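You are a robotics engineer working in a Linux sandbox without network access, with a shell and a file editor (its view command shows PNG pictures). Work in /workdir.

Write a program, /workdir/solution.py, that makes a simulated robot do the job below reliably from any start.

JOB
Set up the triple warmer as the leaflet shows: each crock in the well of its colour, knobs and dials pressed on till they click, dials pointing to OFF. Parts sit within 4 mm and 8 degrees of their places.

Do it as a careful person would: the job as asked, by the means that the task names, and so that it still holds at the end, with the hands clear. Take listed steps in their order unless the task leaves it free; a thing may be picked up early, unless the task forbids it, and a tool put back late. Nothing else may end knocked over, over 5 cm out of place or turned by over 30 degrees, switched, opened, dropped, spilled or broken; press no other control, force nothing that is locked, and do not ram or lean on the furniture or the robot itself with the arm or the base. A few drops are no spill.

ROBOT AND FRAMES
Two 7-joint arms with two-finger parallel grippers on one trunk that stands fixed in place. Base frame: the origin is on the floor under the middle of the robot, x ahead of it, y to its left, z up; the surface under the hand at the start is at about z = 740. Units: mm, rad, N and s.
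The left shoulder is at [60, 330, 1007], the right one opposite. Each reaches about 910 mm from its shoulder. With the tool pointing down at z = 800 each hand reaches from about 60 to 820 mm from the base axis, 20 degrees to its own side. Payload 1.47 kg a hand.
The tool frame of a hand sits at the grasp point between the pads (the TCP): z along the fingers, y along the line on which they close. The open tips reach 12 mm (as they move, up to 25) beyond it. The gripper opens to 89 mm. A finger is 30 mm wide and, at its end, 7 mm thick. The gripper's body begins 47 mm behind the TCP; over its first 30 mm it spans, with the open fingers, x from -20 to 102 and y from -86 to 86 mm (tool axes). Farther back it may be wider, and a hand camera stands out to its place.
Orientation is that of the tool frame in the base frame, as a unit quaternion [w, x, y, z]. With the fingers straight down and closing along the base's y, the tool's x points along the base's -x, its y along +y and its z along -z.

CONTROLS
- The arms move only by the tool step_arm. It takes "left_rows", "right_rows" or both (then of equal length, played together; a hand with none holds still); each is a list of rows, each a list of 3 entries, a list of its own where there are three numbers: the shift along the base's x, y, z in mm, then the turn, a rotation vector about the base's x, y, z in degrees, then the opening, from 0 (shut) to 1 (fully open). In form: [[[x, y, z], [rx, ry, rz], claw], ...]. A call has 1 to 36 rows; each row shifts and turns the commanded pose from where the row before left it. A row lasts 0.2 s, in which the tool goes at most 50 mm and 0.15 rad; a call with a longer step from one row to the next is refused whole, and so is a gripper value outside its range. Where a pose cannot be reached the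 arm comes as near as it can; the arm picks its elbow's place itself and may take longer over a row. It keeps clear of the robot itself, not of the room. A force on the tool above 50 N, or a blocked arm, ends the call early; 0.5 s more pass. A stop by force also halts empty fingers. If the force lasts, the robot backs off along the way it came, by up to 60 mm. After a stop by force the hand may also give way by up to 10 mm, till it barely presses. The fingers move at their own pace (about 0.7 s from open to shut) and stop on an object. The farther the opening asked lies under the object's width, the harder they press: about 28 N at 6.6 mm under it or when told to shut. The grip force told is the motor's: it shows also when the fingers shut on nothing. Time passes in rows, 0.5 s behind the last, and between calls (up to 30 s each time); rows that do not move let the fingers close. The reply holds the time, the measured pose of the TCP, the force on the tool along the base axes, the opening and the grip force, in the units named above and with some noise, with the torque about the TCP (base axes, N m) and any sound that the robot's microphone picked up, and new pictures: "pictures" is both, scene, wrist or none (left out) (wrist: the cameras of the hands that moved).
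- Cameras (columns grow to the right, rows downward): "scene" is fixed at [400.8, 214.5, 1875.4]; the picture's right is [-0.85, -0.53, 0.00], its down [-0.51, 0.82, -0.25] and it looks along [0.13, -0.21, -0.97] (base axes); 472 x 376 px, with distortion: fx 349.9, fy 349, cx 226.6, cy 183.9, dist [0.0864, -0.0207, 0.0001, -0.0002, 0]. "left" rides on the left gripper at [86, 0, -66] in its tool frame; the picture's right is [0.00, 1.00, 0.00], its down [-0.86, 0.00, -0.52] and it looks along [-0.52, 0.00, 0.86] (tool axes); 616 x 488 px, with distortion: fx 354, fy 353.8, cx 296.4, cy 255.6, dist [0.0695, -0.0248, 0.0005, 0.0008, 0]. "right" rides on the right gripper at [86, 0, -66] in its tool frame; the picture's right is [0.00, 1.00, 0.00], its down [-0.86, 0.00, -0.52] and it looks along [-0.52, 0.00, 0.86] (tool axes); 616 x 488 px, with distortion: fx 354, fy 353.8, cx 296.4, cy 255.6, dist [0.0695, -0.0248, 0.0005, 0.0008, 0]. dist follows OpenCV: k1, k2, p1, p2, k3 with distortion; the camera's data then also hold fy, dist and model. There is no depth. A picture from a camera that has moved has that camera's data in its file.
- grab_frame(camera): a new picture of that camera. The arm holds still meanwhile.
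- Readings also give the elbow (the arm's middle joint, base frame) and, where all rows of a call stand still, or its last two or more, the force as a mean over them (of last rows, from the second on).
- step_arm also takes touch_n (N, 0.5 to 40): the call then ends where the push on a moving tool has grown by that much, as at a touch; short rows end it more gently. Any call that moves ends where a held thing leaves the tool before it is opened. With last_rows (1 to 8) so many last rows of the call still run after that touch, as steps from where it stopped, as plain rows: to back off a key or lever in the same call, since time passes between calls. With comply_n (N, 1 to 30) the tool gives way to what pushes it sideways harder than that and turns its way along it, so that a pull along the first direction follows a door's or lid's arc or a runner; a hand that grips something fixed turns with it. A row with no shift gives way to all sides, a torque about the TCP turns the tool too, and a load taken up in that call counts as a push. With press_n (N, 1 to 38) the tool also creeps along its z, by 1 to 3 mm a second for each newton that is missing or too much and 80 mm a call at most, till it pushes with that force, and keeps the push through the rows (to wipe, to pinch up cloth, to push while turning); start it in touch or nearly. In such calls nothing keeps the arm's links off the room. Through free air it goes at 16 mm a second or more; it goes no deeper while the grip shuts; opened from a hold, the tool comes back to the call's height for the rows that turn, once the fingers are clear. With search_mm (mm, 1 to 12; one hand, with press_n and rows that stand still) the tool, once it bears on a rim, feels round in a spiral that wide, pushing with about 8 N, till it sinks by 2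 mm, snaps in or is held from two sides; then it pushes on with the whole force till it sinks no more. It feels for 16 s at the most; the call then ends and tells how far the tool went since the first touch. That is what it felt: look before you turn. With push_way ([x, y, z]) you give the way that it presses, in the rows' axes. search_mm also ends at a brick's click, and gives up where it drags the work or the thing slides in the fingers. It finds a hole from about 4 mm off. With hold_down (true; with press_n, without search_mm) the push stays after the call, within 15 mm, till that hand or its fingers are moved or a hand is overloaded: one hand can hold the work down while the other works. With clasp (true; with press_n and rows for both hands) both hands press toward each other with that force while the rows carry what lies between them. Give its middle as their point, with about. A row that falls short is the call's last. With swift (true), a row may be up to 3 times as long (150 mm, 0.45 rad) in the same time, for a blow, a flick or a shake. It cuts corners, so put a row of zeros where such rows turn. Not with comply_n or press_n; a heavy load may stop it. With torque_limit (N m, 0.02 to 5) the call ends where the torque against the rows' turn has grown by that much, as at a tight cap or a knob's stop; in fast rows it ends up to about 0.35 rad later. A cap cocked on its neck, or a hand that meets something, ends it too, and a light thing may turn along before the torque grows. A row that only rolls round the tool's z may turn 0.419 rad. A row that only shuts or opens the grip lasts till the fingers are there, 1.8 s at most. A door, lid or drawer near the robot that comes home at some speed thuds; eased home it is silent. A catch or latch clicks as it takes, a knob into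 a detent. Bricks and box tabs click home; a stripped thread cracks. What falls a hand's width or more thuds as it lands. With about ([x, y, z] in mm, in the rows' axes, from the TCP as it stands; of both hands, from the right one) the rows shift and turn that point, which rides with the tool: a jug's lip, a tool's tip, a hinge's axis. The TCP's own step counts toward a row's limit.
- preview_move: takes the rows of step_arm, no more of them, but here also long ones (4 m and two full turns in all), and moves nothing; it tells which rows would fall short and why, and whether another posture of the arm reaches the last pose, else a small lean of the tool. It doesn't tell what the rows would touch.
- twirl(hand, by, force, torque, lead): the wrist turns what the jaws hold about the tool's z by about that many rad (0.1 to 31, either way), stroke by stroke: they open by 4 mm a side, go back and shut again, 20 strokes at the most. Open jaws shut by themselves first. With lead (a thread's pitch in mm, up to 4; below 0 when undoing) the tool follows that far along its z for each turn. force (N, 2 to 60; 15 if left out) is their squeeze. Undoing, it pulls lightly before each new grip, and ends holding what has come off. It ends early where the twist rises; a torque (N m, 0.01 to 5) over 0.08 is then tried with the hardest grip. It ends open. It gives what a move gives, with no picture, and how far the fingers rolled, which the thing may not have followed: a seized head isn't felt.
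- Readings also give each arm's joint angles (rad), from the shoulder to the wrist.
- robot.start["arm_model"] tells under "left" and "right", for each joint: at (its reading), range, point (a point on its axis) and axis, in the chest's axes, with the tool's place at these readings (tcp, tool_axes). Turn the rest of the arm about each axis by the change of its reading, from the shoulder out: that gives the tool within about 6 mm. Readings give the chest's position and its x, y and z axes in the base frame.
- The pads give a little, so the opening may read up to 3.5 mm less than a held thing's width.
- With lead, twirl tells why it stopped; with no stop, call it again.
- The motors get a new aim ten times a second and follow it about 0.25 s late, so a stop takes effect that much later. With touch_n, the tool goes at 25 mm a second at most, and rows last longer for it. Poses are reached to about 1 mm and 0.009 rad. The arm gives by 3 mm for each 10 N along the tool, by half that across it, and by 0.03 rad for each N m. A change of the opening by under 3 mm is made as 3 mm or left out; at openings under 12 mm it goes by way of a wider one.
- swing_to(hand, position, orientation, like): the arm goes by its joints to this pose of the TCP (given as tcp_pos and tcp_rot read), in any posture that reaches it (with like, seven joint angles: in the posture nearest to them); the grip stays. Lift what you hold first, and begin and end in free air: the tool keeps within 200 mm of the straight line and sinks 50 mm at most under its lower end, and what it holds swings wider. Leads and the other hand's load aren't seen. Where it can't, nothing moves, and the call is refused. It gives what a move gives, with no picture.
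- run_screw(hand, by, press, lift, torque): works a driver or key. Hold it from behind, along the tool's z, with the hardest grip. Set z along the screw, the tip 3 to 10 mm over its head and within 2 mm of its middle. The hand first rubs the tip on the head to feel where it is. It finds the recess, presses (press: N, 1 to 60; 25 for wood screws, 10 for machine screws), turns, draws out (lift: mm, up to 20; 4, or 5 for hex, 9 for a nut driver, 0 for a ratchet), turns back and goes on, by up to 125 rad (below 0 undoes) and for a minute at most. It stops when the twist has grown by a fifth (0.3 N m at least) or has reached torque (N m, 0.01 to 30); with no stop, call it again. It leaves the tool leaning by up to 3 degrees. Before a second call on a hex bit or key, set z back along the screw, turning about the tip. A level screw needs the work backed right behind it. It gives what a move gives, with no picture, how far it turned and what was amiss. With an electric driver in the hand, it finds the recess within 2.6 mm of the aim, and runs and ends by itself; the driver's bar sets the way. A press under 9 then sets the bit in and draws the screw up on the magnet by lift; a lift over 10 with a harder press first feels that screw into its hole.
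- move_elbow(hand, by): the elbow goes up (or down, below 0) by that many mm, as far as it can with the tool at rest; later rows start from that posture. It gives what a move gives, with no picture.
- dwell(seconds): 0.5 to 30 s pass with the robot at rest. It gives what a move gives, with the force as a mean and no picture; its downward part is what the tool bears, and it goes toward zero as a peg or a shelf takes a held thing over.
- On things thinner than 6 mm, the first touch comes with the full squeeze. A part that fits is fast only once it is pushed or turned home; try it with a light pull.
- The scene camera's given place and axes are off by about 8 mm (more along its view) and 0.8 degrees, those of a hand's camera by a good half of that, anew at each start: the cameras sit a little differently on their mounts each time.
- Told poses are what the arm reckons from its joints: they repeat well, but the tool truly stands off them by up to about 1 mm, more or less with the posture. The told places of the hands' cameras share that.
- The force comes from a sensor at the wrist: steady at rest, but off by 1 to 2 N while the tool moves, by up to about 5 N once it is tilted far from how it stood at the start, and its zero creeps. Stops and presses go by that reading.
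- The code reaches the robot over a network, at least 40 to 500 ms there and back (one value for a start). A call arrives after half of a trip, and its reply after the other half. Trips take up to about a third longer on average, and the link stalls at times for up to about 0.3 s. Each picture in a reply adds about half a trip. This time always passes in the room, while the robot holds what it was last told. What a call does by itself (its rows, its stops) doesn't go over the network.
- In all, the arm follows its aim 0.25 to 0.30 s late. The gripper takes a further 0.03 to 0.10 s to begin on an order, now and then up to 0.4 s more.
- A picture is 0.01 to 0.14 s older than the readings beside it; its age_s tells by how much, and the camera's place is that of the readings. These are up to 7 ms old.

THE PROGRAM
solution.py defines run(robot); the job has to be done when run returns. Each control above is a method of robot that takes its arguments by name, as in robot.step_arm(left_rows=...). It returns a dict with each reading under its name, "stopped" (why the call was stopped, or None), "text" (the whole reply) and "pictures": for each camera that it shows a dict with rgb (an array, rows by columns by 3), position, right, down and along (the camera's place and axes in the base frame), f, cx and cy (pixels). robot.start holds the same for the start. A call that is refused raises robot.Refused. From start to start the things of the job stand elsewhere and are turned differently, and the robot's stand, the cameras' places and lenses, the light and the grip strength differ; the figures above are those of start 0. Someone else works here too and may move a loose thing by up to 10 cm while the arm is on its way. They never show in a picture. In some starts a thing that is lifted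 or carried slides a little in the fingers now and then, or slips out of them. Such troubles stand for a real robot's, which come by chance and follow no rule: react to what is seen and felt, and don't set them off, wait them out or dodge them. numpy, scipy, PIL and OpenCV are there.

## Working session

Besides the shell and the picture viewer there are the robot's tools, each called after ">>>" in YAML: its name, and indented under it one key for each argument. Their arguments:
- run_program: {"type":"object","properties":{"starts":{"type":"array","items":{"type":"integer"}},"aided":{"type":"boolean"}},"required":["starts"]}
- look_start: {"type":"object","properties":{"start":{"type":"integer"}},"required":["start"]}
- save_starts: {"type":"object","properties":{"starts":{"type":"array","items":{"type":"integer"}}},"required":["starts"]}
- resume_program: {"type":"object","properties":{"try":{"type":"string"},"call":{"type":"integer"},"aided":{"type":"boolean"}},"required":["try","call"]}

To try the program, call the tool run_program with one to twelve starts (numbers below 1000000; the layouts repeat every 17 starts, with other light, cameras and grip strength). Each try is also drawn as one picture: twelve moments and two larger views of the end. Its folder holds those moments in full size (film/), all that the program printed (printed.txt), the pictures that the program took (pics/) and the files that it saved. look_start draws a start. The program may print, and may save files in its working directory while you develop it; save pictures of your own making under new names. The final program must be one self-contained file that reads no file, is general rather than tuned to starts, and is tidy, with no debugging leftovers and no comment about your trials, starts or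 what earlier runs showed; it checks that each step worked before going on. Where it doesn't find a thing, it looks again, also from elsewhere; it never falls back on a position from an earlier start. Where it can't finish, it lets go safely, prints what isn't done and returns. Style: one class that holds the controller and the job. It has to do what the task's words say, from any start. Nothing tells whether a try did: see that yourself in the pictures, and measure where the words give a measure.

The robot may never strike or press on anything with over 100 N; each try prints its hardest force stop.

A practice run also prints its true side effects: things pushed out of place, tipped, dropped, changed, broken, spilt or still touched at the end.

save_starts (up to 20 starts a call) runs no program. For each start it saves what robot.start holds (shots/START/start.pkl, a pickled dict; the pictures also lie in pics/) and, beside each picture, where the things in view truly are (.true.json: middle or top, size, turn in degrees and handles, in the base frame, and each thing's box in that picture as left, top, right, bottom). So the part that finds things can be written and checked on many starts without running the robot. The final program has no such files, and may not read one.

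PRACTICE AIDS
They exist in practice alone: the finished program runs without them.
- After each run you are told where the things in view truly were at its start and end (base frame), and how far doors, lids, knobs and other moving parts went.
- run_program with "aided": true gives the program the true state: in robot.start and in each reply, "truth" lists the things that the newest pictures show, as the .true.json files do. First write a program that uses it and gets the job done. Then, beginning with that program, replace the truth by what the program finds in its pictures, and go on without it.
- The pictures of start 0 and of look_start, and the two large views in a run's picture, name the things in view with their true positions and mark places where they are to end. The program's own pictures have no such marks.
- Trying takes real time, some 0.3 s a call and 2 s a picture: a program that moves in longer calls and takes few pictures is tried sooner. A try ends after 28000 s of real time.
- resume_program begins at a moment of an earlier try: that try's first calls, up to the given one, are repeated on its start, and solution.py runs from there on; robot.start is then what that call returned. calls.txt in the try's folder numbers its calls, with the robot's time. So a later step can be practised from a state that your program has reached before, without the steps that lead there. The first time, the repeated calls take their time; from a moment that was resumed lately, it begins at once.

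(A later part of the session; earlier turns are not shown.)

```bash
cd /workdir && cat src/g_job.py | sed -n 1,520p
```

```text
# ---------------------------------------------------------------------------------------------
# The controller and the job
# ---------------------------------------------------------------------------------------------

MOST_TRIES = 12
LEAST_SUPPORT = 0.36
TAP_HEADINGS = (180, 120, 240, 60, 300, 0)


class Setback(Exception):
    """A step went wrong; it may work when tried again after a new look."""


class WarmerSetup:
    def __init__(self, robot):
        self.robot = robot
        self.readings = dict(robot.start)
        self.claw = dict.fromkeys(HANDS, 1.0)
        self.mount = dict.fromkeys(HANDS)
        self.lens = {}
        self.away = set(HANDS)
        self.load = None
        self.deck, self.deck_lost = None, False
        self.deck_seen_by = {}
        self.parts, self.seats = [], list_seats()
        self.board, self.ridges, self.reserved = None, [], []
        self.snapped = False
        self.floors = [UNKNOWN_TABLE]
        self.fixtures = [(shift(y=490), WALL_SOLID)]

    # ----- The robot -------------------------------------------------------------------------

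    def command(self, control, **arguments):
        reply = getattr(self.robot, control)(**arguments)
        self.readings.update(reply)
        self.snapped |= "heard: snap" in reply["text"]
        return reply

    def tool(self, hand):
        pose = shift(*self.readings[hand + "_tcp_pos"])
        pose[:3, :3] = Rotation.from_quat(np.roll(self.readings[hand + "_tcp_rot"], -1)).as_matrix()
        return pose

    def joints(self, hand):
        return np.array(self.readings[hand + "_joint angles"])

    def opening(self, hand):
        return self.readings[hand + "_opening"]

    def force(self, hand):
        return np.array(self.readings[hand + "_contact_force"])

    def step(self, hand, offset=(0, 0, 0), rotation=(0, 0, 0), rows=1, **options):
        row = [(np.array(offset) / rows).tolist(), (np.array(rotation) / rows).tolist(), self.claw[hand]]
        reply = self.command("step_arm", **{hand + "_rows": [row] * rows}, **options)
        self.check_load(hand)
        return reply

    def glide(self, hand, goal, speed=100.0, **options):
        """Moves in a straight line; tells whether something stopped the move."""
        here = self.tool(hand)
        offset, rotation = spot(goal) - spot(here), untwist(goal @ inverse(here))[3:]
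        rows = np.ceil(max(np.linalg.norm(offset) / (0.2 * speed), np.linalg.norm(rotation) / 4))
        return bool(self.step(hand, offset, rotation, int(np.clip(rows, 1, 36)), **options)["stopped"])

    def set_opening(self, hand, opening):
        claw = float(np.clip(opening / FULL_OPENING, 0, 1))
        if claw != self.claw[hand]:
            self.claw[hand] = claw
            self.step(hand)

    def check_load(self, hand):
        if self.load and (self.opening(hand) < max(self.load.width - 6, self.load.width / 2)
                          or "left the tool" in str(self.readings["stopped"])):
            part, self.load = self.load.part, None
            part.lost_at = spot(self.tool(hand))
            raise Setback(f"the {part.kind} slipped out of the fingers")

    def swing(self, hand, goal, joints, splits=3):
        """Swings to a pose with these joint angles; a swing that is refused is made in halves."""
        try:
            reply = self.command("swing_to", hand=hand, position=spot(goal).tolist(), like=joints.tolist(),
                                 orientation=np.roll(Rotation.from_matrix(goal[:3, :3]).as_quat(), 1).tolist())
        except self.robot.Refused:
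            if not splits:
                raise
            middle = (self.joints(hand) + joints) / 2
            self.swing(hand, arm_frames(hand, middle)[2], middle, splits - 1)
            self.swing(hand, goal, joints, splits - 1)
            return
        self.check_load(hand)
        if "left the tool" in str(reply["stopped"]):
            self.swing(hand, goal, joints)
        elif reply["stopped"]:
            raise Setback(f"the {hand} arm was stopped on its way: {reply['stopped']}")

    def travel(self, hand, goal):
        """Swings through free air, by way of higher poses where the direct way isn't clear."""
        for other in self.away - {hand}:
            self.park(other)
        self.away.add(hand)
        self.route(hand, goal)

    def park(self, hand):
        self.route(hand, parked(hand))
        self.away.discard(hand)

    def route(self, hand, goal):
        """Swings to a pose; where that fails, it tries again from a little higher and by a detour."""
        middles = [[], [posture(hand, parked(hand))[0]]]
        for _ in range(6):
            way = self.best_way(hand, goal, middles)
            try:
                for stop in way:
                    for joints in swing_stops(hand, self.joints(hand), stop):
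                        self.swing(hand, goal if joints is way[-1] else arm_frames(hand, joints)[2], joints)
                if way:
                    return
            except self.robot.Refused:
                if self.tool(hand)[2, 3] < 980:
                    self.glide(hand, shift(z=35) @ self.tool(hand), 25, touch_n=5)
            middles = [[joints] for joints in detours(hand, 3)]
        raise Setback(f"the {hand} arm found no way")

    def best_way(self, hand, goal, middles):
        """The joint angles at the stops of a clear way to a pose through one of these middles, if there is one."""
        ends = start, end = np.array([self.joints(hand), posture(hand, goal)[0]])
        if not middles[0] and self.room(hand, np.linspace(start, end, 30)).min() > 25:
            return [end]
        end_places, end_gaps = spot(arm_frames(hand, ends)[2]), self.room(hand, ends)
        firsts, lasts = ([[]] + [[stop] for stop in raised(hand, joints)] for joints in ends)
        best, least_cost = [], np.inf
        for first, middle, last in itertools.product(firsts, middles, lasts):
            way = first + middle + last + [end]
            path = np.vstack([np.linspace(a, b, 25) for a, b in zip([start] + way, way)])
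            places, gaps = spot(arm_frames(hand, path)[2]), self.room(hand, path)
            wanted = (end_gaps + 0.2 * np.linalg.norm(places[:, None] - end_places, axis=2)).min(1, initial=5) - 1
            shortfall = np.max(wanted - gaps, initial=0)
            cost = len(way) - min(gaps.min(), 25) / 3 - gaps.mean() / 5 + bool(self.load) * places[:, 2].max() / 50
            if shortfall < 6 and cost + 10 * shortfall < least_cost:
                best, least_cost = way, cost + 10 * shortfall
        return best

    def room(self, hand, joints):
        """How far the arm, its gripper and its load stay from everything, at each set of joint angles."""
        balls = padded_gripper(self.opening(hand))
        if self.load:
            hull = carry(self.load.pose, SHAPES[self.load.part.kind].hull)
            balls = np.vstack([balls, np.c_[hull, np.zeros(len(hull))]])
        solids = self.floors + self.obstacles(hand, self.load and self.load.part)
        return np.minimum(clearance(carry(arm_frames(hand, joints)[2], balls[:, :3]), balls[:, 3], solids, 40.0),
                          clearance(*arm_balls(hand, joints), solids, 40.0))

    def look(self, hand):
        picture = self.command("grab_frame", camera=hand)["pictures"][hand]
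        self.lens[hand] = make_view(picture, hand, self.tool(hand), self.opening(hand), self.mount[hand])
        return self.lens[hand]

    # ----- What is where ---------------------------------------------------------------------

    def known_parts(self, without=None):
        return [part for part in self.parts if part is not without and part.lost_at is None]

    def loose_parts(self):
        return [part for part in self.known_parts() if not any(part is seat.part for seat in self.seats)]

    def lost_parts(self):
        return [part for part in self.parts if part.lost_at is not None and part.tries < MOST_TRIES]

    def screens(self, without=None):
        """The warmer and the parts as obstacles, each where it was last seen."""
        things = [(part.pose, SHAPES[part.kind].solid) for part in self.known_parts(without)]
        return things + self.ridges + ([] if self.deck is None else [(self.deck, warmer_solid)])

    def obstacles(self, hand, without=None):
        other = -SIDE[hand]
        idle_arm = (shift(y=330 * other), box((0, 440), (-70, 70), (1055, 1500)))
        pedestals = [(shift(*SHOULDER[side]), PEDESTAL_SOLID) for side in HANDS]
        return self.screens(without) + self.fixtures + self.reserved + pedestals + [idle_arm]

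    def floor_levels(self, place, radius):
        """Heights of the surfaces that lie within a radius of a place."""
        points = np.vstack([circle(radius)[0], circle(radius / 2)[0], [0, 0, 0]]) + [place[0], place[1], TABLE_Z + 5]
        heights = np.full(len(points), TABLE_Z)
        for pose, solid in self.floors[1:] + [(self.deck, WARMER_BLOCK)]:
            heights[solid(carry(inverse(pose), points)) < 0] = pose[2, 3]
        return np.unique(heights)

    def on_warmer(self, part):
        place = middle_of(part.kind, part.pose)
        return place[2] > TABLE_Z + 20 and WARMER_BLOCK(spot(inverse(self.deck), *place) * [1, 1, 0]) < 8

    def open_views(self, hand, tools):
        """Those tool poses that the arm can take with room to spare, and the strain of each."""
        joints, strain = posture(hand, tools)
        good = np.isfinite(strain) & (joints[:, 5] > 0)
        good[good] = self.room(hand, joints[good]) > 12
        return tools[good], strain[good] + 0.15 * np.abs(joints[good, 6])

    def eyes_at(self, hand, tools):
        return tools @ inverse(self.lens[hand].tool) @ self.lens[hand].eye

    def coverage(self, hand, eyes, points):
        """How well a camera at each of these poses would show each point, from 0 to 1."""
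        view = Record(**{**vars(self.lens[hand]), "eye": np.eye(4)})
        free = cv2.erode(view.free, np.ones((21, 21), np.uint8))
        return sample(free, project(view, carry(inverse(eyes), points)))

    def tour(self, hand, tools):
        """Takes a picture from each of these poses, always going on to the nearest."""
        tools, views = list(tools), []
        self.set_opening(hand, 0)
        while tools:
            distances = np.abs(posture(hand, np.array(tools))[0] - self.joints(hand)).max(1)
            self.travel(hand, tools.pop(distances.argmin()))
            views.append(self.look(hand))
        return views

    def find_warmer(self):
        for x, y in ((520, 120), (520, -120), (430, 0), (600, 0), (520, 280), (520, -280)):
            hand = "left" if y > 0 else "right"
            deck = locate_deck(*self.tour(hand, [shift(x, y, 1090) @ turn("y", -38) @ POINT_DOWN]))
            if deck is not None:
                return deck
        raise Setback("the warmer wasn't found")

    def move_deck(self, deck):
        for seat in self.seats:
            if seat.part:
                seat.part.pose = deck @ inverse(self.deck) @ seat.part.pose
        self.deck = deck

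    def calibrate_camera(self, hand):
        """Finds the camera's error on its mount from views of the deck that differ as much as they can."""
        target = spot(self.deck, y=60 * SIDE[hand])
        tools = viewpoints(target, 240, range(-165, 166, 15), range(-15, 61, 15), (31, 16))
        tools, costs = self.open_views(hand, tools)
        costs = 0.4 * costs + np.maximum(angle_between(spot(tools, *CAMERA_AT) - target, UP) - 40, 0) / 20
        chosen = [costs.argmin()]
        while len(chosen) < 6:
            novelty = np.linalg.norm(tools[:, None, :3, :3] - tools[chosen, :3, :3], axis=(2, 3)).min(1)
            chosen.append(np.argmax(novelty - costs))
        views = self.tour(hand, tools[chosen])
        best = max((calibrate(self.deck @ shift(x, y), views) for x in (0, -9, 9) for y in (0, -9, 9)),
                   key=lambda result: result.support)
        if best.support < 0.6:
            raise Setback(f"the {hand} camera's pictures don't match the warmer")
        self.deck = self.deck_seen_by[hand] = best.deck
        self.mount[hand] = best.mount

    def scan(self, hand, middle, half, most):
        """Takes pictures from above until they cover a part of the table."""
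        points = plan_grid((middle[0], middle[1], TABLE_Z + 35), half, 25).reshape(-1, 3)
        targets = plan_grid((middle[0], middle[1], TABLE_Z + 15), half, 70) + np.random.uniform(0, 50, 3) * [1, 1, 0]
        tools, costs = self.open_views(hand, viewpoints(targets, 380, range(-90, 91, 30), (20, 35, 50), (31,)))
        if not len(tools):
            return []
        self.set_opening(hand, 0)
        eyes = self.eyes_at(hand, tools)
        steepness = np.clip((48 - angle_between(spot(eyes)[:, None] - points, UP)) / 20, 0, 1)
        quality, seen, chosen = self.coverage(hand, eyes, points) * steepness, np.zeros(len(points)), []
        while len(chosen) < most and (len(chosen) < 2 or np.mean(0.2 ** seen) > 0.05):
            chosen.append(np.argmax(quality @ 0.2 ** seen / (1 + 0.3 * costs)))
            seen += quality[chosen[-1]]
            costs[np.linalg.norm(spot(eyes) - spot(eyes[chosen[-1]]), axis=1) < 100] += 5
        return self.tour(hand, tools[chosen])

    def side_of_table(self, hand):
        return spot(self.deck) + [-45, 285 * SIDE[hand], 0], (265, 290)

    def scan_side(self, hand):
        return self.scan(hand, *self.side_of_table(hand), 7)

    def survey(self):
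        """Finds the warmer, its surroundings and all the parts."""
        self.parts, self.ridges, self.floors = [], [], [UNKNOWN_TABLE]
        self.deck = self.find_warmer()
        self.fixtures = [(shift(y=self.deck[1, 3] + 595), WALL_SOLID),
                         (self.deck @ shift(160, 0, -DECK_HEIGHT), box((0, 300), (-300, 300), (0, 300)))]
        views = []
        for hand in sorted(HANDS, key=lambda hand: hand not in self.away):
            self.calibrate_camera(hand)
            views += self.scan_side(hand)
        self.map_table(views)
        self.find_parts(views)
        for hand in 2 * sorted(HANDS, key=lambda hand: hand not in self.away):
            if self.missing():
                self.find_leaning_parts(hand)
        if self.missing():
            raise Setback("not found: " + ", ".join(self.missing()))
        self.name_crocks()
        return True

    def map_table(self, views):
        """Places the mats, the slotted board, the leaflet and the wall."""
        top, low = (plan_of(views, self.deck, TABLE_Z + height) for height in (BOARD_HEIGHT, 0))
        x, y, _ = np.moveaxis(carry(inverse(self.deck), top.grid), -1, 0)
        mats = [locate_flat(top, views, MAT, (side * y > 280) & (np.abs(x) < 200)) for side in (1, -1)]
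        self.board = locate_flat(top, views, BOARD, (x < -130) & (x > -280) & (np.abs(y) < 150))
        flats = [(pose, MAT_SOLID) for pose in mats] + [(self.board, BOARD_SOLID)]
        self.floors = [TABLE] + [flat for flat in flats if flat[0] is not None]
        if self.board is not None:
            self.ridges = [(self.board @ shift(x, y), RIDGE_SOLID) for x in (-6.5, 6.5) for y in HOLDERS]
        leaflet = locate_leaflet(low, (x > 130) & (np.abs(y) < 150))
        leaflet = self.fixtures[-1] if leaflet is None else (leaflet @ turn("y", LEAFLET_LEAN), LEAFLET_SOLID)
        wall = shift(y=locate_side(low, self.deck, 1))
        self.fixtures = [(wall, WALL_SOLID), (wall, SILL_SOLID), leaflet]

    def missing(self):
        found = [part.kind for part in self.known_parts()]
        return [kind for kind in SEATING if found.count(kind) < sum(seat.kind == kind for seat in self.seats)]

    def sightings(self, views):
        """Matches in these pictures for the parts that are missing, the large ones first."""
        for cue, kinds in (("crock", ["crock"]), ("lid", ["lid"]), ("holder", ["rest"]),
                           ("small", ["dial", "knob", "cup", "rest"])):
            if not set(kinds) & set(self.missing()):
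                continue
            if cue == "holder":
                places = [] if self.board is None else [spot(self.board, y=offset) for offset in HOLDERS]
            else:
                places = likely_places(cue, views, self.deck)
            for place in itertools.islice(filter(self.is_open, places), 30):
                matches = [self.match(kind, views, place) for kind in kinds if kind in self.missing()]
                yield from sorted(filter(None, matches), key=lambda match: -match.support)[:1]

    def find_parts(self, views):
        for part in map(new_part, self.sightings(views)):
            if not self.on_warmer(part):
                self.parts.append(part)

    def find_leaning_parts(self, hand):
        """Looks over one side of the table again, now also for parts that don't rest on a level surface."""
        views = self.scan_side(hand)
        self.find_parts(views)
        for kind in self.missing():
            candidates = map(new_part, self.comb(kind, views, *self.side_of_table(hand)))
            self.parts += itertools.islice((part for part in candidates
                                            if not self.on_warmer(part) and self.locate(part)), 1)

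    def name_crocks(self):
        crocks = [part for part in self.parts if part.kind == "crock"]
        for crock, colour in zip(sorted(crocks, key=lambda crock: -redness(crock.shade)), STATIONS):
            crock.colour = colour

    def is_open(self, place):
        """Whether a place lies on the table, off the leaflet and off the parts that are known."""
        x, y, _ = spot(inverse(self.deck), *place)
        point = np.array([[place[0], place[1], TABLE_Z + 15]])
        return (-310 < x < 300 and abs(y) < 600 and clearance(point, np.zeros(1), self.fixtures) > 0
                and all(np.linalg.norm((middle_of(part.kind, part.pose) - place)[:2]) > SHAPES[part.kind].radius
                        for part in self.known_parts()))

    def is_credible(self, match, without=None):
        """Whether the pictures bear a match out, and it is neither a known part nor reaches into something."""
        hull, middle = carry(match.pose, SHAPES[match.kind].hull), middle_of(match.kind, match.pose)
        twins = [part for part in self.known_parts(without) if part.kind == match.kind]
        return (match.support > LEAST_SUPPORT
                and clearance(hull, np.zeros(len(hull)), self.screens(without) + self.floors + self.fixtures) > -6
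                and all(np.linalg.norm(middle_of(part.kind, part.pose) - middle) > 12 for part in twins))

    def match(self, kind, views, place, without=None):
        """The best match of a kind of part that rests on a level surface near a place, if it is credible."""
        views = [view for view in views if sample(view.free, project(view, place[None]))[0] > 0.5]
        views = sorted(views, key=lambda view: np.linalg.norm(spot(view.eye) - place))[:4]
        if not views:
            return None
        screens, reach = self.screens(without), 27 if kind == "cup" else 12
        match = hunt(kind, views, place, reach, self.floor_levels(place, reach + SHAPES[kind].radius), screens)
        match.shade = shade(kind, match.pose, views)
        return match if self.is_credible(match, without) and (without or colour_suits(kind, match.shade)) else None

    def comb(self, kind, views, middle, half=(97, 97)):
        """Matches of a part at any attitude around a place, the best first; the edges of known things don't count."""
        if not views:
            return []
        known = [(self.deck, deck_outline)] + [(part.pose, SHAPES[part.kind].outline) for part in self.known_parts()]
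        screens = self.screens()
        views = [without_outlines(view, known, screens) for view in views]
        places = np.vstack([plan_grid((middle[0], middle[1], TABLE_Z + CUBE * level), half, CUBE).reshape(-1, 3)
                            for level in (0.5, 1.5, 2.5)])
        gaps = clearance(places[:, None], np.zeros(1), screens + self.floors, 200.0)
        places = places[gaps < CUBE / 2 + np.hypot(SHAPES[kind].radius, SHAPES[kind].height / 2)]
        matches = [refined(kind, pose, views, screens) for pose in rummage(kind, views, places, screens)[:50]]
        matches = [polished(match, views, screens) for match in distinct(matches)[:5]]
        return [Record(**vars(match), shade=shade(kind, match.pose, views))
                for match in distinct(matches) if self.is_credible(match)][:3]

    def views_around(self, place):
        points = plan_grid((place[0], place[1], TABLE_Z + 30), (91, 91), 45).reshape(-1, 3)
        points[WARMER_BLOCK(carry(inverse(self.deck), points)) < 0, 2] += DECK_HEIGHT - 20
        return self.views_of(points, 5, (270, 330), self.screens(), nearest_hand(place))

    def check_neighbours(self, place, views):
        """Takes those loose parts near a place for lost that have been knocked aside; tells whether there are any."""
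        known = self.loose_parts()
        for part in known:
            if np.linalg.norm((middle_of(part.kind, part.pose) - place)[:2]) < 110 + SHAPES[part.kind].radius:
                match = refined(part.kind, part.pose, views, self.screens(part))
                if match.support > LEAST_SUPPORT:
                    part.pose = match.pose
                else:
                    part.lost_at = middle_of(part.kind, part.pose)
        return any(part.lost_at is not None for part in known)

    def search(self, part):
        """Matches for a lost part: around where it was lost, then on the whole table, then on and by the warmer."""
        views = self.views_around(part.lost_at)
        yield from self.comb(part.kind, views, part.lost_at)
        yield from self.sightings(views)
        if views and self.check_neighbours(part.lost_at, views):
            yield from self.comb(part.kind, views, part.lost_at)
        for hand in sorted(HANDS, key=lambda hand: hand != nearest_hand(part.lost_at)):
            views = self.scan_side(hand)
            yield from self.sightings(views)
            yield from self.comb(part.kind, views, *self.side_of_table(hand))
        places = carry(self.deck, [(x, y, 0) for x in (-110, 90) for y in (-200, 0, 200)])
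        for place in sorted(places, key=lambda place: np.linalg.norm(place - part.lost_at)):
            yield from self.comb(part.kind, self.views_around(place), place)

    def could_be(self, part, match):
        """Whether a match has a part's kind, and a crock's colour too."""
        if match.kind == part.kind == "crock":
            crocks = [crock for crock in self.parts if crock.kind == "crock"]
            return part is min(crocks, key=lambda crock: abs(redness(crock.shade) - redness(match.shade)))
        return match.kind == part.kind

    def find_again(self, part):
        """Searches until a lost part turns up, this one or another."""
        part.tries += 1
        ghosts = []
        for match in self.search(part):
            found = next((other for other in [part] + self.lost_parts() if self.could_be(other, match)), None)
            if found and all(np.linalg.norm(spot(match.pose) - ghost) > 6 for ghost in ghosts):
                found.pose = match.pose
                if self.locate(found):
                    found.lost_at = None
                    return
                ghosts.append(spot(match.pose))
        part.tries = MOST_TRIES
        raise Setback(f"the {part.kind} wasn't found again")

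    def views_of(self, points, count, distances, screens, hand):
        """Takes pictures that show these points, from directions that differ."""
        target = points.mean(0)
        self.set_opening(hand, 0)
        tools = np.vstack([viewpoints(target, distance, range(-165, 166, 15), range(-30, 61, 15), (25, 10))
                           for distance in distances])
        tools, costs = self.open_views(hand, tools)
        if not len(tools):
            return []
        eyes = self.eyes_at(hand, tools)
        sights = spot(eyes) - target
        costs += 3 * (1 - self.coverage(hand, eyes, points).mean(1)) + np.linalg.norm(sights, axis=1) / 100
        costs += np.maximum(np.abs(angle_between(sights, UP) - 36) - 6, 0) / 15 + np.random.uniform(0, 0.15, len(costs))
        near = np.argsort(costs)[:60 * count]
        hidden = [1 - in_sight(points, spot(eye), screens + self.fixtures).mean() for eye in eyes[near]]
        costs = costs[near] + 3 * np.array(hidden)
        chosen = [near[costs.argmin()]]
        while len(chosen) < count:
            apart = angle_between(sights[near, None], sights[chosen]).min(1)
            chosen.append(near[np.argmin(costs + np.maximum(65 - apart, 0) / 20 + 2 * (apart < 20))])
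        return self.tour(hand, tools[chosen])

    def close_views(self, part, count, hand=None):
        shape = SHAPES[part.kind]
        hull = carry(part.pose, shape.hull[::1 + len(shape.hull) // 12])
        points = np.vstack([hull, 2 * middle_of(part.kind, part.pose) - hull])
        views = self.views_of(points, count, shape.radius + np.array([175, 240]), self.screens(part),
                              hand or nearest_hand(spot(part.pose)))
        if not views:
            raise Setback(f"the camera can't get near the {part.kind}")
        return views

    def locate(self, part):
        """Brings a loose part's pose up to date from close views; tells whether it is there."""
        views = self.close_views(part, 2 if tilt_of(part.pose) < 20 and part.lost_at is None else 3)
        screens = self.screens(part)
        matches = [refined(part.kind, part.pose, views, screens),
                   self.match(part.kind, views, middle_of(part.kind, part.pose), part)]
        match = distinct(filter(None, matches))[0]
        if match.support < 0.5 or part.lost_at is not None:
            match = polished(match, views, screens)
        if not self.is_credible(match, part):
            return False
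        part.pose = fit_part(part.kind, match.pose, views, screens, (3, 3, 3, 5, 5, 5), rounds=((3, 2, 2),))
        if tilt_of(part.pose) < LEVEL[part.kind]:
            part.pose = fit_part(part.kind, levelled(part.kind, part.pose), views, screens, (2, 2, 2, 0.01, 0.01, 2),
                                 rounds=((3, 2),))
        if part.kind == "dial" and tilt_of(part.pose) < 60:
            marked = with_pointer(part.pose, views, screens)
            part.pose = flipped("dial", part.pose) if marked is None else marked
        elif part.kind == "cup":
            part.pose = with_mouth(part.pose, views, screens)
        return True

    def measure(self, part):
        if not self.locate(part):
            part.lost_at = middle_of(part.kind, part.pose)
            raise Setback(f"the {part.kind} isn't where it was")

    def track_deck(self, hand):
        """Fits the warmer's pose to a hand's last picture, starting from where that hand first saw it."""
        view, screens, slack = self.lens[hand], self.screens()[:-1], (2, 2, 0.5, 0.01, 0.01, 0.5)
        deck = fit(deck_outline, self.deck_seen_by[hand], [view], slack, screens, ((8, 5), (3, 2, 2)))
        self.deck_lost = support(deck_outline, deck, [view], screens) < 0.3
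        if self.deck_lost:
            raise Setback("the warmer isn't where it was")
        self.move_deck(deck)

    def find_deck_again(self):
        views = self.scan(nearest_hand(spot(self.deck)), spot(self.deck), (150, 240), 4)
        yaws = heading(self.deck[:3, 0]) + np.arange(-40, 41, 1.5)
        for _, deck in match_flat(plan_of(views, self.deck, self.deck[2, 3]), DECK, yaws)[:3]:
            deck = fit(deck_outline, deck, views, (4, 4, 1, 0.01, 0.01, 1))
            if support(deck_outline, deck, views) > 0.35:
                self.move_deck(deck)
                self.deck_seen_by, self.deck_lost = dict.fromkeys(HANDS, deck), False
                return
        raise Setback("the warmer wasn't found again")
```

```bash
cd /workdir && cat src/g_job.py | sed -n 520,1000p
```

```text
        raise Setback("the warmer wasn't found again")

    # ----- Planning --------------------------------------------------------------------------

    def seat_pose(self, seat):
        if not seat.carrier:
            return self.deck @ seat.offset
        return (seat.carrier.part.pose if seat.carrier.part else self.seat_pose(seat.carrier)) @ seat.offset

    def seat_goals(self, seat):
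        return self.seat_pose(seat) @ {"rest": SPINS[::12], "dial": SPINS[:1]}.get(seat.kind, SPINS)

    def plan_move(self, part, goals, goal_costs, entry=0, keep_spin=False):
        """The easiest way to take a part and bring it into one of the goal poses, or None.

        The part's spin about its own axis is free, unless it has to be kept.
        """
        spins = SPINS[::12] if part.kind == "rest" else SPINS @ turn("z", np.random.uniform(0, 15))
        if tilt_of(part.pose) > 16 and tilt_of(part.pose) < 164 and part.kind != "rest":
            spins = turn("z", heading(part.pose[2, :3])) @ SPINS[[0, 1, 2, 10, 11, 12, 13, 14, 22, 23]]
        lift, best = lift_for(entry), Record(cost=MOST_EFFORT)
        for spare in (14, 6):
            for hand in sorted(HANDS, key=lambda hand: hand != nearest_hand(spot(part.pose))):
                obstacles = self.obstacles(hand, part)
                for grip in sorted(grips_of(part.kind), key=lambda grip: abs(grip.lean)):
                    setting = lift, padded_gripper(grip.width, grip.width + spare), self.floors, obstacles
                    picks = part.pose @ spins @ grip.tools[:, None]
                    way = part.pose[:3, 2] if part.kind == "crock" and grip.width < 20 else None
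                    taking = efforts(hand, picks, *setting, best.cost, way)
                    if way is not None and tilt_of(part.pose) > 16:
                        taking = np.maximum(taking, efforts(hand, picks, *setting, best.cost))
                    taking += grip.costs[:, None]
                    rows = np.flatnonzero(taking.min(1) < best.cost)
                    if not len(rows):
                        continue
                    puts = (goals @ spins if keep_spin else goals) @ grip.tools[rows, None]
                    putting = goal_costs + efforts(hand, puts, *setting, best.cost - taking.min() - np.min(goal_costs))
                    for row, put, cost in zip(rows, puts, putting):
                        j = np.argmin(cost + taking[row] * keep_spin if keep_spin else cost)
                        i = j if keep_spin else taking[row].argmin()
                        if taking[row, i] + cost[j] < best.cost:
                            best = Record(cost=taking[row, i] + cost[j], hand=hand, grip=grip, spare=spare, lift=lift,
                                          pick=picks[row, i], put=put[j], spin=spins[i], way=way)
            if hasattr(best, "hand"):
                return best
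        return None

    def plan_seating(self, part, seat):
        if tilt_of(part.pose) > (16 if part.kind in ("crock", "lid") else 6) and part.kind != "rest":
            return None
        return self.plan_move(part, self.seat_goals(seat), 0, seat.entry, keep_spin=part.kind == "dial")

    def onward_costs(self, part, poses, goals, goal_costs, entry):
        """For each of these poses of a part, how much harder than from the best one its way into a goal pose is."""
        costs = np.full(len(poses), MOST_EFFORT)
        for hand, grip in itertools.product(HANDS, grips_of(part.kind)):
            balls = padded_gripper(grip.width, grip.width + 10)
            setting = lift_for(entry), balls, self.floors, self.obstacles(hand, part)
            picks, puts = poses[:, None] @ SPINS[::12] @ grip.tools[:, None, None], goals @ grip.tools[:, None]
            rough = grip.costs + efforts(hand, picks[:, ::7], *setting).min((1, 2))
            if np.isfinite(rough).any():
                row = np.argmin(rough + efforts(hand, puts[:, ::2 * (len(goals) // 40) + 1], *setting).min(1))
                putting = grip.costs[row] + np.min(goal_costs + efforts(hand, puts[row], *setting))
                costs = np.minimum(costs, putting + efforts(hand, picks[row], *setting, MOST_EFFORT - putting).min(1))
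        return np.minimum(costs - costs.min(), 6)

    def free_places(self, part):
        """Level places on the table with room around them, as poses, and their costs."""
        radius = SHAPES[part.kind].radius
        points = plan_grid(spot(self.deck, -20), (175, 540), 20).reshape(-1, 3)
        column = points[:, None] * [1, 1, 0] + [(0, 0, TABLE_Z + z) for z in (14, 30, 60)]
        gaps = clearance(column, np.zeros(3), self.screens(part) + self.fixtures, 110.0) - radius
        reach = np.min([np.linalg.norm((points - SHOULDER[hand])[:, :2], axis=1) for hand in HANDS], 0)
        costs = np.where(gaps > 15, (np.maximum(80 - gaps, 0) / 35) ** 2 + ((reach - 450) / 160) ** 2, np.inf)
        x, y, _ = carry(inverse(self.deck), points).T
        costs[(x > 70) & (np.abs(y) < 290)] = np.inf
        places, place_costs = list(part.places), []
        for index in np.argsort(costs):
            if len(place_costs) == 8 or costs[index] > 8:
                break
            if all(np.linalg.norm((points[index] - other)[:2]) > 55 for other in places):
                levels = self.floor_levels(points[index], radius + 18)
                if len(levels) == 1:
                    places.append(np.r_[points[index, :2], levels[0]])
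                    place_costs.append(costs[index])
        return np.reshape(places[len(part.places):], (-1, 3)), np.array(place_costs)

    def plan_relay(self, part):
        """A move that sets a part down where it is easy to go on from: upright if it can be, else on its side."""
        places, place_costs = self.free_places(part)
        seat = next(seat for seat in self.seats if suits(part, seat) and not seat.part)
        goals, costs, entry = self.seat_goals(seat), 0, seat.entry
        for tilts in map(np.array, RELAY_TILTS[part.kind] if len(places) else ()):
            lying = tilts[0] > 0
            stances = shift(z=2 * lying) @ stance(part.kind, tilts[:, None], np.arange(0, 360, 30.0))
            poses = shift(*places.T)[:, None] @ stances[:, None]
            onward = self.onward_costs(part, poses[0].reshape(-1, 4, 4), goals, costs, entry).reshape(len(places), -1)
            onward = onward if lying else onward.min(1, keepdims=True) + 0 * onward
            costs = np.tile((np.abs(tilts - tilts[0])[:, None, None] / 15 + place_costs[:, None] + onward).ravel(), 2)
            goals, entry = np.vstack([poses.reshape(-1, 4, 4) @ spin for spin in SPINS[::12]]), 0
            move = self.plan_move(part, goals, costs - costs.min())
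            if move:
                return move
        return None

    def shove_gains(self, part, offsets):
        """How much room a part would gain by each offset of some straight ways, as far as it can slide along them."""
        hull, middle = carry(part.pose, SHAPES[part.kind].hull), middle_of(part.kind, part.pose)
        things, places = self.screens(part) + self.fixtures, (middle + offsets)[..., None, :]
        gaps = clearance(hull + offsets[..., None, :] + 3 * UP, np.zeros(len(hull)), things + self.floors)
        borne = clearance(places - (np.ptp(hull[:, 2]) / 2 + 15) * UP, np.zeros(1), things + self.floors) < 0
        x, y, _ = np.moveaxis(carry(inverse(self.deck), middle + offsets), -1, 0)
        free = np.minimum.accumulate((gaps > min(gaps[0, 0], 0) - 1) & borne & (x > -220) & (np.abs(y) < 560), 1)
        room = clearance(places + 35 * UP, np.zeros(1), things, 50 + SHAPES[part.kind].radius)
        lengths = np.linalg.norm(offsets, axis=-1)
        return np.where(free & (lengths > 5), room - room[0, 0] - lengths / 25, -np.inf)

    def plan_shove(self, part):
        """A stroke of the closed fingers that brings a part into the open, or None.

        They push the part from behind, or else drag it by its top.
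        """
        hull, middle = carry(part.pose, SHAPES[part.kind].hull), middle_of(part.kind, part.pose)
        top = hull[hull[:, 2] > hull[:, 2].max() - 1].mean(0)
        floor = hull[:, 2].min() if self.on_warmer(part) else self.floor_levels(middle, 5).max()
        low_tips = shift(z=floor + min(0.4 * np.ptp(hull[:, 2]), 8) - middle[2]) @ pushing_tools()
        ways = spot(turn("z", heading(self.deck[:3, 0]) + np.arange(0, 360, 7.5)), 1)
        offsets = np.arange(0, 221, 10.0)[:, None] * ways[:, None]
        gains, setting = self.shove_gains(part, offsets), (50, padded_gripper(0), self.floors)
        order = np.argsort(-gains.max(1))[:np.sum(gains.max(1) > -3)]
        for drag, index, hand in itertools.product((False, True), order, HANDS):
            way, others = ways[index], self.obstacles(hand, part)
            behind = shift(*middle - (np.max((middle - hull) @ way) + 10) * way) @ turn("z", heading(way))
            starts = shift(*top) @ pressing_tools([0, 10, -10, 20, -20, 30]) if drag else behind @ low_tips
            costs = efforts(hand, starts, *setting, others if drag else self.obstacles(hand))
            rows = np.argsort(costs)[:20]
            along = shift(*(offsets[index] + (0 if drag else 10) * way).T)[:, None] @ starts[rows]
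            onward = np.maximum.accumulate(efforts(hand, along, *setting, others))
            worth = gains[index, :, None] - (costs[rows] + onward) / 4
            if worth.max() > -5:
                end, row = np.unravel_index(worth.argmax(), worth.shape)
                return Record(hand=hand, drag=drag, start=starts[rows[row]], end=along[end, row],
                              goal=middle + offsets[index, end])
        return None

    # ----- Handling --------------------------------------------------------------------------

    def pick_up(self, part, move):
        hand, kind = move.hand, part.kind
        grasp = inverse(part.pose) @ move.pick
        self.travel(hand, lifted(move.pick, move.lift, move.way))
        self.set_opening(hand, move.grip.width + move.spare)
        self.confirm(part, self.look(hand))
        self.glide(hand, lifted(part.pose @ grasp, move.lift - 10, move.way))
        self.glide(hand, part.pose @ grasp, 25, touch_n=5)
        if np.linalg.norm(spot(self.tool(hand)) - spot(part.pose @ grasp)) > 3:
            self.back_off(hand, move.way)
            raise Setback(f"the fingers met something on the way to the {kind}")
        self.set_opening(hand, 0)
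        if abs(self.opening(hand) - move.grip.width + 1) > 4 or self.opening(hand) < 2:
            self.set_opening(hand, move.grip.width + move.spare)
            self.back_off(hand, move.way)
            raise Setback(f"the fingers didn't close on the {kind} as they should")
        self.load = Record(part=part, move=move, width=self.opening(hand), site=move.spin @ move.grip.site,
                           pose=inverse(self.tool(hand)) @ part.pose, origin=part.pose)
        self.load.pose[1, 3] -= spot(self.load.pose @ self.load.site)[1]
        if self.glide(hand, shift(z=move.lift) @ self.tool(hand), 60):
            raise Setback(f"the {kind} didn't come free")

    def confirm(self, part, view):
        """Checks in a last picture that a part hasn't moved, and takes over its exact place."""
        screens = self.screens(part)
        pose = fit_part(part.kind, part.pose, [view], screens, (3, 3, 0.3, 0.3, 0.3, 1.5), rounds=((8, 5, 3), (2, 2)))
        outline = SHAPES[part.kind].outline
        if len(seen_outline(outline, part.pose, view, screens)[0]) < 15:
            return
        if np.linalg.norm(spot(pose) - spot(part.pose)) > 4 or support(outline, pose, [view], screens) < 0.25:
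            raise Setback(f"the {part.kind} has moved")
        part.pose = pose

    def back_off(self, hand, way=None):
        """Draws the hand up; where the arm is blocked in that, it is drawn inward as well."""
        goal = lifted(self.tool(hand), 55, way)
        if self.glide(hand, goal, 60):
            self.glide(hand, shift(*25 * unit((SHOULDER[hand] - spot(goal)) * [1, 1, 0])) @ goal, 25, touch_n=8)

    def let_go(self, hand):
        load, self.load = self.load, None
        load.part.pose = self.tool(hand) @ load.pose
        self.set_opening(hand, load.width + load.move.spare)
        self.back_off(hand)

    def see_load(self, view):
        """Brings the held part's pose in the hand up to date; where it doesn't match, the part may have slid."""
        load, kind = self.load, self.load.part.kind
        screens, expected = self.screens(load.part), view.tool @ load.pose
        pivot = shift(*spot(expected @ load.site)) @ turn("z", heading(view.tool[:3, 1]) - 90)
        overhang = np.sign(spot(inverse(pivot) @ expected)[1]) * (kind == "crock")
        slack = {"crock": (2, 1, 2, 3, 4, 3), "rest": (1.2, 0.4, 1, 0.6, 1.2, 0.6)}.get(kind, (2, 0.4, 2, 0.6, 4, 0.6))
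        outline, doubt = SHAPES[kind].outline, 0.14 if kind == "rest" else 0.04

        def fitted(aside, drop, lean, sag):
            start = pivot @ twist((aside, 0, -drop, -sag * overhang, lean, 0)) @ inverse(pivot) @ expected
            pose = fit_part(kind, start, [view], screens, slack, pivot)
            return support(outline, pose, [view], screens) - doubt * bool(aside or drop or lean), pose

        options = [fitted(0, 0, 0, 0)]
        if 0 < support(outline, expected, [view], screens) < 0.42 and options[0][0] < (0.62 if overhang else 0.5):
            slides = itertools.product((0, 4, -4), (0, 4, 8), (0, 10, -10), (0, 4, 8) if overhang else (0,))
            options += [fitted(*slide) for slide in slides]
        score, pose = max(options, key=lambda option: option[0])
        if score > 0.25:
            steep = angle_between(pose[:3, 2], spot(view.eye) - spot(pose)) < 55
            marked = with_pointer(pose, [view], screens) if kind == "dial" and steep else None
            load.pose = inverse(view.tool) @ (pose if marked is None else marked)
        load.part.pose = view.tool @ load.pose

    def see_seat(self, hand, seat):
        """Takes a picture and brings the load, the warmer and what carries the seat up to date."""
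        view = self.look(hand)
        if self.load:
            self.see_load(view)
        self.track_deck(hand)
        self.see_carrier(seat, [view])
        return view

    def see_carrier(self, seat, views):
        """Follows the crock or lid that carries a seat; it has some play in its own seat."""
        if seat.carrier:
            base = seat.carrier.part
            starts = [base.pose, *(self.seat_pose(seat.carrier) @ NUDGES)][:8 if base.kind == "lid" else 1]
            base.pose = best_fit(base.kind, starts, views, self.screens(base), (2, 2, 0.5, 0.2, 0.2, 0.01))[0]

    def seated_tool(self, hand, seat):
        """The tool pose that puts the held part into its seat with the least turning."""
        pose = self.seat_pose(seat)
        spin = heading((inverse(pose) @ self.tool(hand) @ self.load.pose)[:3, 0])
        spin = {"dial": 0, "rest": 180 * round(spin / 180)}.get(seat.kind, spin)
        return pose @ turn("z", spin) @ inverse(self.load.pose)

    def lower(self, hand, goal, seat):
        """Lowers the held part until it touches, a dial feeling round for its shaft; tells whether it got in."""
        deep_enough = goal[2, 3] + np.clip(0.4 * seat.entry, 3.5, 8)
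        self.glide(hand, shift(z=-5) @ goal, 12, touch_n=4)
        if seat.kind == "dial" and self.tool(hand)[2, 3] > deep_enough:
            self.step(hand, rows=3, press_n=6, search_mm=4, push_way=[0, 0, -1])
        return self.tool(hand)[2, 3] < deep_enough

    def insert(self, hand, seat, move):
        """Lowers the held part into its seat; where it lands on the rim, it is tried a little to each side."""
        self.travel(hand, shift(z=move.lift) @ move.put)
        for radius in (0, 1.2, 2.4):
            for height in (seat.entry + 9, seat.entry + 4):
                self.see_seat(hand, seat)
                self.glide(hand, shift(z=height) @ self.seated_tool(hand, seat), 25, touch_n=5)
            for aside in [np.eye(4)] + [shift(*spot(turn("z", a), radius)) for a in TAP_HEADINGS if radius]:
                goal = aside @ self.seated_tool(hand, seat)
                self.glide(hand, shift(z=seat.entry + 2) @ goal, 25, touch_n=5)
                if self.lower(hand, goal, seat):
                    self.let_go(hand)
                    return
                self.glide(hand, shift(z=seat.entry + 4) @ goal, 60)
            self.glide(hand, shift(z=seat.entry + 25) @ goal, 60)
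        raise Setback(f"the {seat.name} doesn't go in")

    def set_down(self, planned):
        """Sets the held part down where this tool pose was meant to bring it."""
        move, part = self.load.move, self.load.part
        hand, goal = move.hand, planned @ inverse(move.pick) @ self.load.origin
        self.travel(hand, shift(z=move.lift) @ planned)
        self.see_load(self.look(hand))
        spin = heading((inverse(goal) @ planned @ self.load.pose)[:3, 0])
        put = goal @ turn("z", spin) @ inverse(self.load.pose)
        joints = posture(hand, shift(z=np.array([0, move.lift])) @ put)[0]
        if clearance(*arm_balls(hand, joints), self.fixtures).min() < 8:
            put = shift(*spot(goal) - spot(planned @ self.load.pose)) @ planned
        part.places.append(spot(goal))
        if not self.glide(hand, shift(z=12) @ put, 25, touch_n=5):
            self.glide(hand, shift(z=-3 if tilt_of(goal) < 45 else 0) @ put, 10, touch_n=3)
        if self.tool(hand)[2, 3] - put[2, 3] > 6:
            self.glide(hand, shift(z=move.lift) @ put, 60)
            raise Setback(f"something lies where the {part.kind} was to go")
        self.let_go(hand)

    def put_back(self):
        """Frees the hand of its part: where the part came from, or else on whatever lies below."""
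        hand = self.load.move.hand
        with contextlib.suppress(Setback):
            self.set_down(self.load.move.pick)
        with contextlib.suppress(Setback):
            if self.load:
                self.glide(hand, shift(z=TABLE_Z - self.tool(hand)[2, 3]) @ self.tool(hand), 25, touch_n=6)
                self.let_go(hand)

    def sits_in(self, seat, views):
        """Fits a part's pose near its seat; tells whether it sits there, and a dial whether it points to OFF."""
        part, wanted = seat.part, self.seat_pose(seat)
        screens = self.screens(part)
        spin = turn("z", heading((inverse(wanted) @ part.pose)[:3, 0]))
        plays = {"rest": turn("y", (0, 3, -3)), "lid": NUDGES}.get(part.kind, NUDGES[:1])
        pose, score = best_fit(part.kind, wanted @ plays @ spin, views, screens, (1, 1, 0.5, 0.7, 0.7, 0.5))
        miss = inverse(wanted) @ pose
        if score < 0.35 or np.linalg.norm(spot(miss)) > 3.8 or tilt_of(miss) > 6:
            return False
        if part.kind == "dial":
            pose = with_pointer(pose, views, screens)
            if pose is None or abs(heading((inverse(wanted) @ pose)[:3, 0])) > (7 if seat.clicked else 4):
                return False
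        part.pose = pose if part.kind == "rest" else wanted @ shift(*spot(miss)[:2]) @ turn("z", heading(miss[:3, 0]))
        return True

    def check_seated(self, seat):
        hand = seat.hand
        if hand in self.away and self.sits_in(seat, [self.see_seat(hand, seat)]):
            return True
        views = self.close_views(seat.part, 3, hand)
        self.track_deck(hand)
        self.see_carrier(seat, views)
        return self.sits_in(seat, views)

    def press_home(self, seat):
        """Presses on a part's top with the edge of the closed fingertips until it snaps."""
        part = seat.part
        touches = shift(z=SHAPES[part.kind].height) @ pressing_tools([8, -8, 16, -16, 24, 32, 40])
        tools, balls = part.pose @ touches, padded_gripper(0)
        costs = {side: efforts(side, tools, 50, balls, self.floors, self.obstacles(side, part))
                 + 0.3 * (side != seat.hand) for side in HANDS}
        hand = seat.hand = min(HANDS, key=lambda side: costs[side].min())
        touch = touches[costs[hand].argmin()]
        self.travel(hand, shift(z=50) @ part.pose @ touch)
        self.set_opening(hand, 0)
        self.see_seat(hand, seat)
        self.glide(hand, shift(z=8) @ part.pose @ touch, 25, touch_n=5)
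        self.glide(hand, shift(z=-4) @ part.pose @ touch, 10, touch_n=3)
        for force in (12, 20, 28, 34, 38):
            if not self.snapped:
                self.step(hand, rows=5, press_n=force, push_way=[0, 0, -1], comply_n=2)
        for _ in range(3):
            if not self.snapped and self.force(hand)[2] < 43:
                self.step(hand, (0, 0, -1), rows=3)
        seat.clicked, seat.presses = self.snapped, seat.presses + 1
        self.back_off(hand)

    # ----- The job ---------------------------------------------------------------------------

    def parts_for(self, seat):
        return [part for part in self.loose_parts() if suits(part, seat) and part.tries < MOST_TRIES]

    def relay(self, part):
        """Moves a part to a free place; tells whether there was a way."""
        move = self.plan_relay(part)
        if move:
            self.pick_up(part, move)
            self.set_down(move.put)
        return bool(move)

    def shove(self, part):
        """Pushes or drags a part out of a tight place; tells whether there was a way."""
        stroke = self.plan_shove(part)
        if stroke:
            hand = stroke.hand
            self.travel(hand, shift(z=50) @ stroke.start)
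            self.set_opening(hand, 0)
            self.confirm(part, self.look(hand))
            touched = self.glide(hand, shift(z=-4 * stroke.drag) @ stroke.start, 25, touch_n=3)
            if stroke.drag:
                press = dict(press_n=5, push_way=[0, 0, -1])
                self.step(hand, rows=5, **press)
                self.glide(hand, shift(*spot(stroke.end) - spot(stroke.start)) @ self.tool(hand), 12, **press)
            elif not touched:
                self.glide(hand, stroke.end, 25, touch_n=6)
            part.lost_at = stroke.goal + spot(self.tool(hand)) - spot(stroke.end)
            self.back_off(hand)
        return bool(stroke)

    def effort_to_take(self, part, later=False):
        """How hard a part is to take: now, or later when the parts that come before it are seated."""
        earlier = itertools.takewhile(lambda seat: later and seat.kind != part.kind, self.seats)
        self.reserved = [(self.seat_pose(seat), SHAPES[seat.kind].solid) for seat in earlier if not seat.carrier]
        move, self.reserved = self.plan_move(part, part.pose[None], 0, keep_spin=True), []
        return move.cost if move else np.inf

    def fetch_out(self, part):
        """Moves a part into the open if the warmer's parts would shut it in."""
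        near = WARMER_BLOCK(spot(inverse(self.deck), *middle_of(part.kind, part.pose))) < 75
        if part.lost_at is None and near and self.effort_to_take(part, later=True) > 1.5:
            self.measure(part)
            if self.effort_to_take(part, later=True) >= max(self.effort_to_take(part) + 0.8, 2):
                self.relay(part)
        return True

    def fetch(self, seat):
        """Puts a part into a seat, or else brings it or its neighbour to a better place."""
        place = spot(self.seat_pose(seat))
        part = min(self.parts_for(seat), key=lambda part: (part.tries // 4, not self.on_warmer(part),
                                                           np.linalg.norm(spot(part.pose) - place)))
        part.tries += 1
        self.measure(part)
        move = self.plan_seating(part, seat)
        if move:
            self.pick_up(part, move)
            self.snapped = False
            self.insert(move.hand, seat, move)
            seat.part, seat.hand, seat.clicked, seat.presses = part, move.hand, self.snapped, 0
        elif not self.relay(part) and not self.shove(part):
            others = [other for other in self.loose_parts() if other is not part]
            neighbour = min(others, key=lambda other: np.linalg.norm(spot(other.pose) - spot(part.pose)), default=None)
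            if neighbour is None or np.linalg.norm(spot(neighbour.pose) - spot(part.pose)) > 130:
                raise Setback(f"there is no way to take the {part.kind}")
            self.measure(neighbour)
            self.relay(neighbour)

    def advance(self, seat):
        """Takes one step toward filling a seat; returns True once nothing more is to be done for it."""
        stray = next((part for part in self.loose_parts()
                      if self.on_warmer(part) and not suits(part, seat) and part.tries < MOST_TRIES), None)
        if stray:
            stray.tries += 1
            self.measure(stray)
            if not self.relay(stray):
                self.shove(stray)
        elif seat.part is None:
            if not self.parts_for(seat):
                return True
            self.fetch(seat)
        elif not self.check_seated(seat):
            if not seat.clicked:
                seat.part = None
            raise Setback(f"the {seat.name} doesn't sit right")
        elif seat.clicked or seat.kind not in PRESSED_ON:
            seat.done = True
        elif seat.presses < 3:
            self.press_home(seat)
        else:
            seat.part = None
            raise Setback(f"the {seat.name} doesn't click")
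        return seat.done

    def attempt(self, step, *arguments):
        """Runs a step, once all that was lost is found, and returns its result.

        After a setback it frees the hand and returns False.
        """
        try:
            if self.deck_lost:
                self.find_deck_again()
            while self.lost_parts():
                self.find_again(self.lost_parts()[0])
            return step(*arguments)
        except (Setback, self.robot.Refused) as setback:
            print("Setback:", setback)
            if self.load:
                self.put_back()
            return False

    def install(self, kind):
        """Fills the seats of one kind; a part that was given up gets a second chance once the others are in."""
        for second in (False, True):
            for part in self.parts:
                if second and part.kind == kind:
                    part.tries = MOST_TRIES // 2
            for seat in self.seats:
                if seat.kind == kind and not seat.done and (not seat.carrier or seat.carrier.done):
                    any(self.attempt(self.advance, seat) for _ in range(24))

    def run(self):
        if any(self.attempt(self.survey) for _ in range(3)):
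            for part in self.parts:
                any(self.attempt(self.fetch_out, part) for _ in range(3))
            for kind in SEATING:
                self.install(kind)
        for hand in 3 * HANDS:
            if hand in self.away:
                self.attempt(self.park, hand)
        undone = [seat.name for seat in self.seats if not seat.done]
        print("Not done: " + ", ".join(undone) if undone else "The warmer is set up.")


def run(robot):
    WarmerSetup(robot).run()
```

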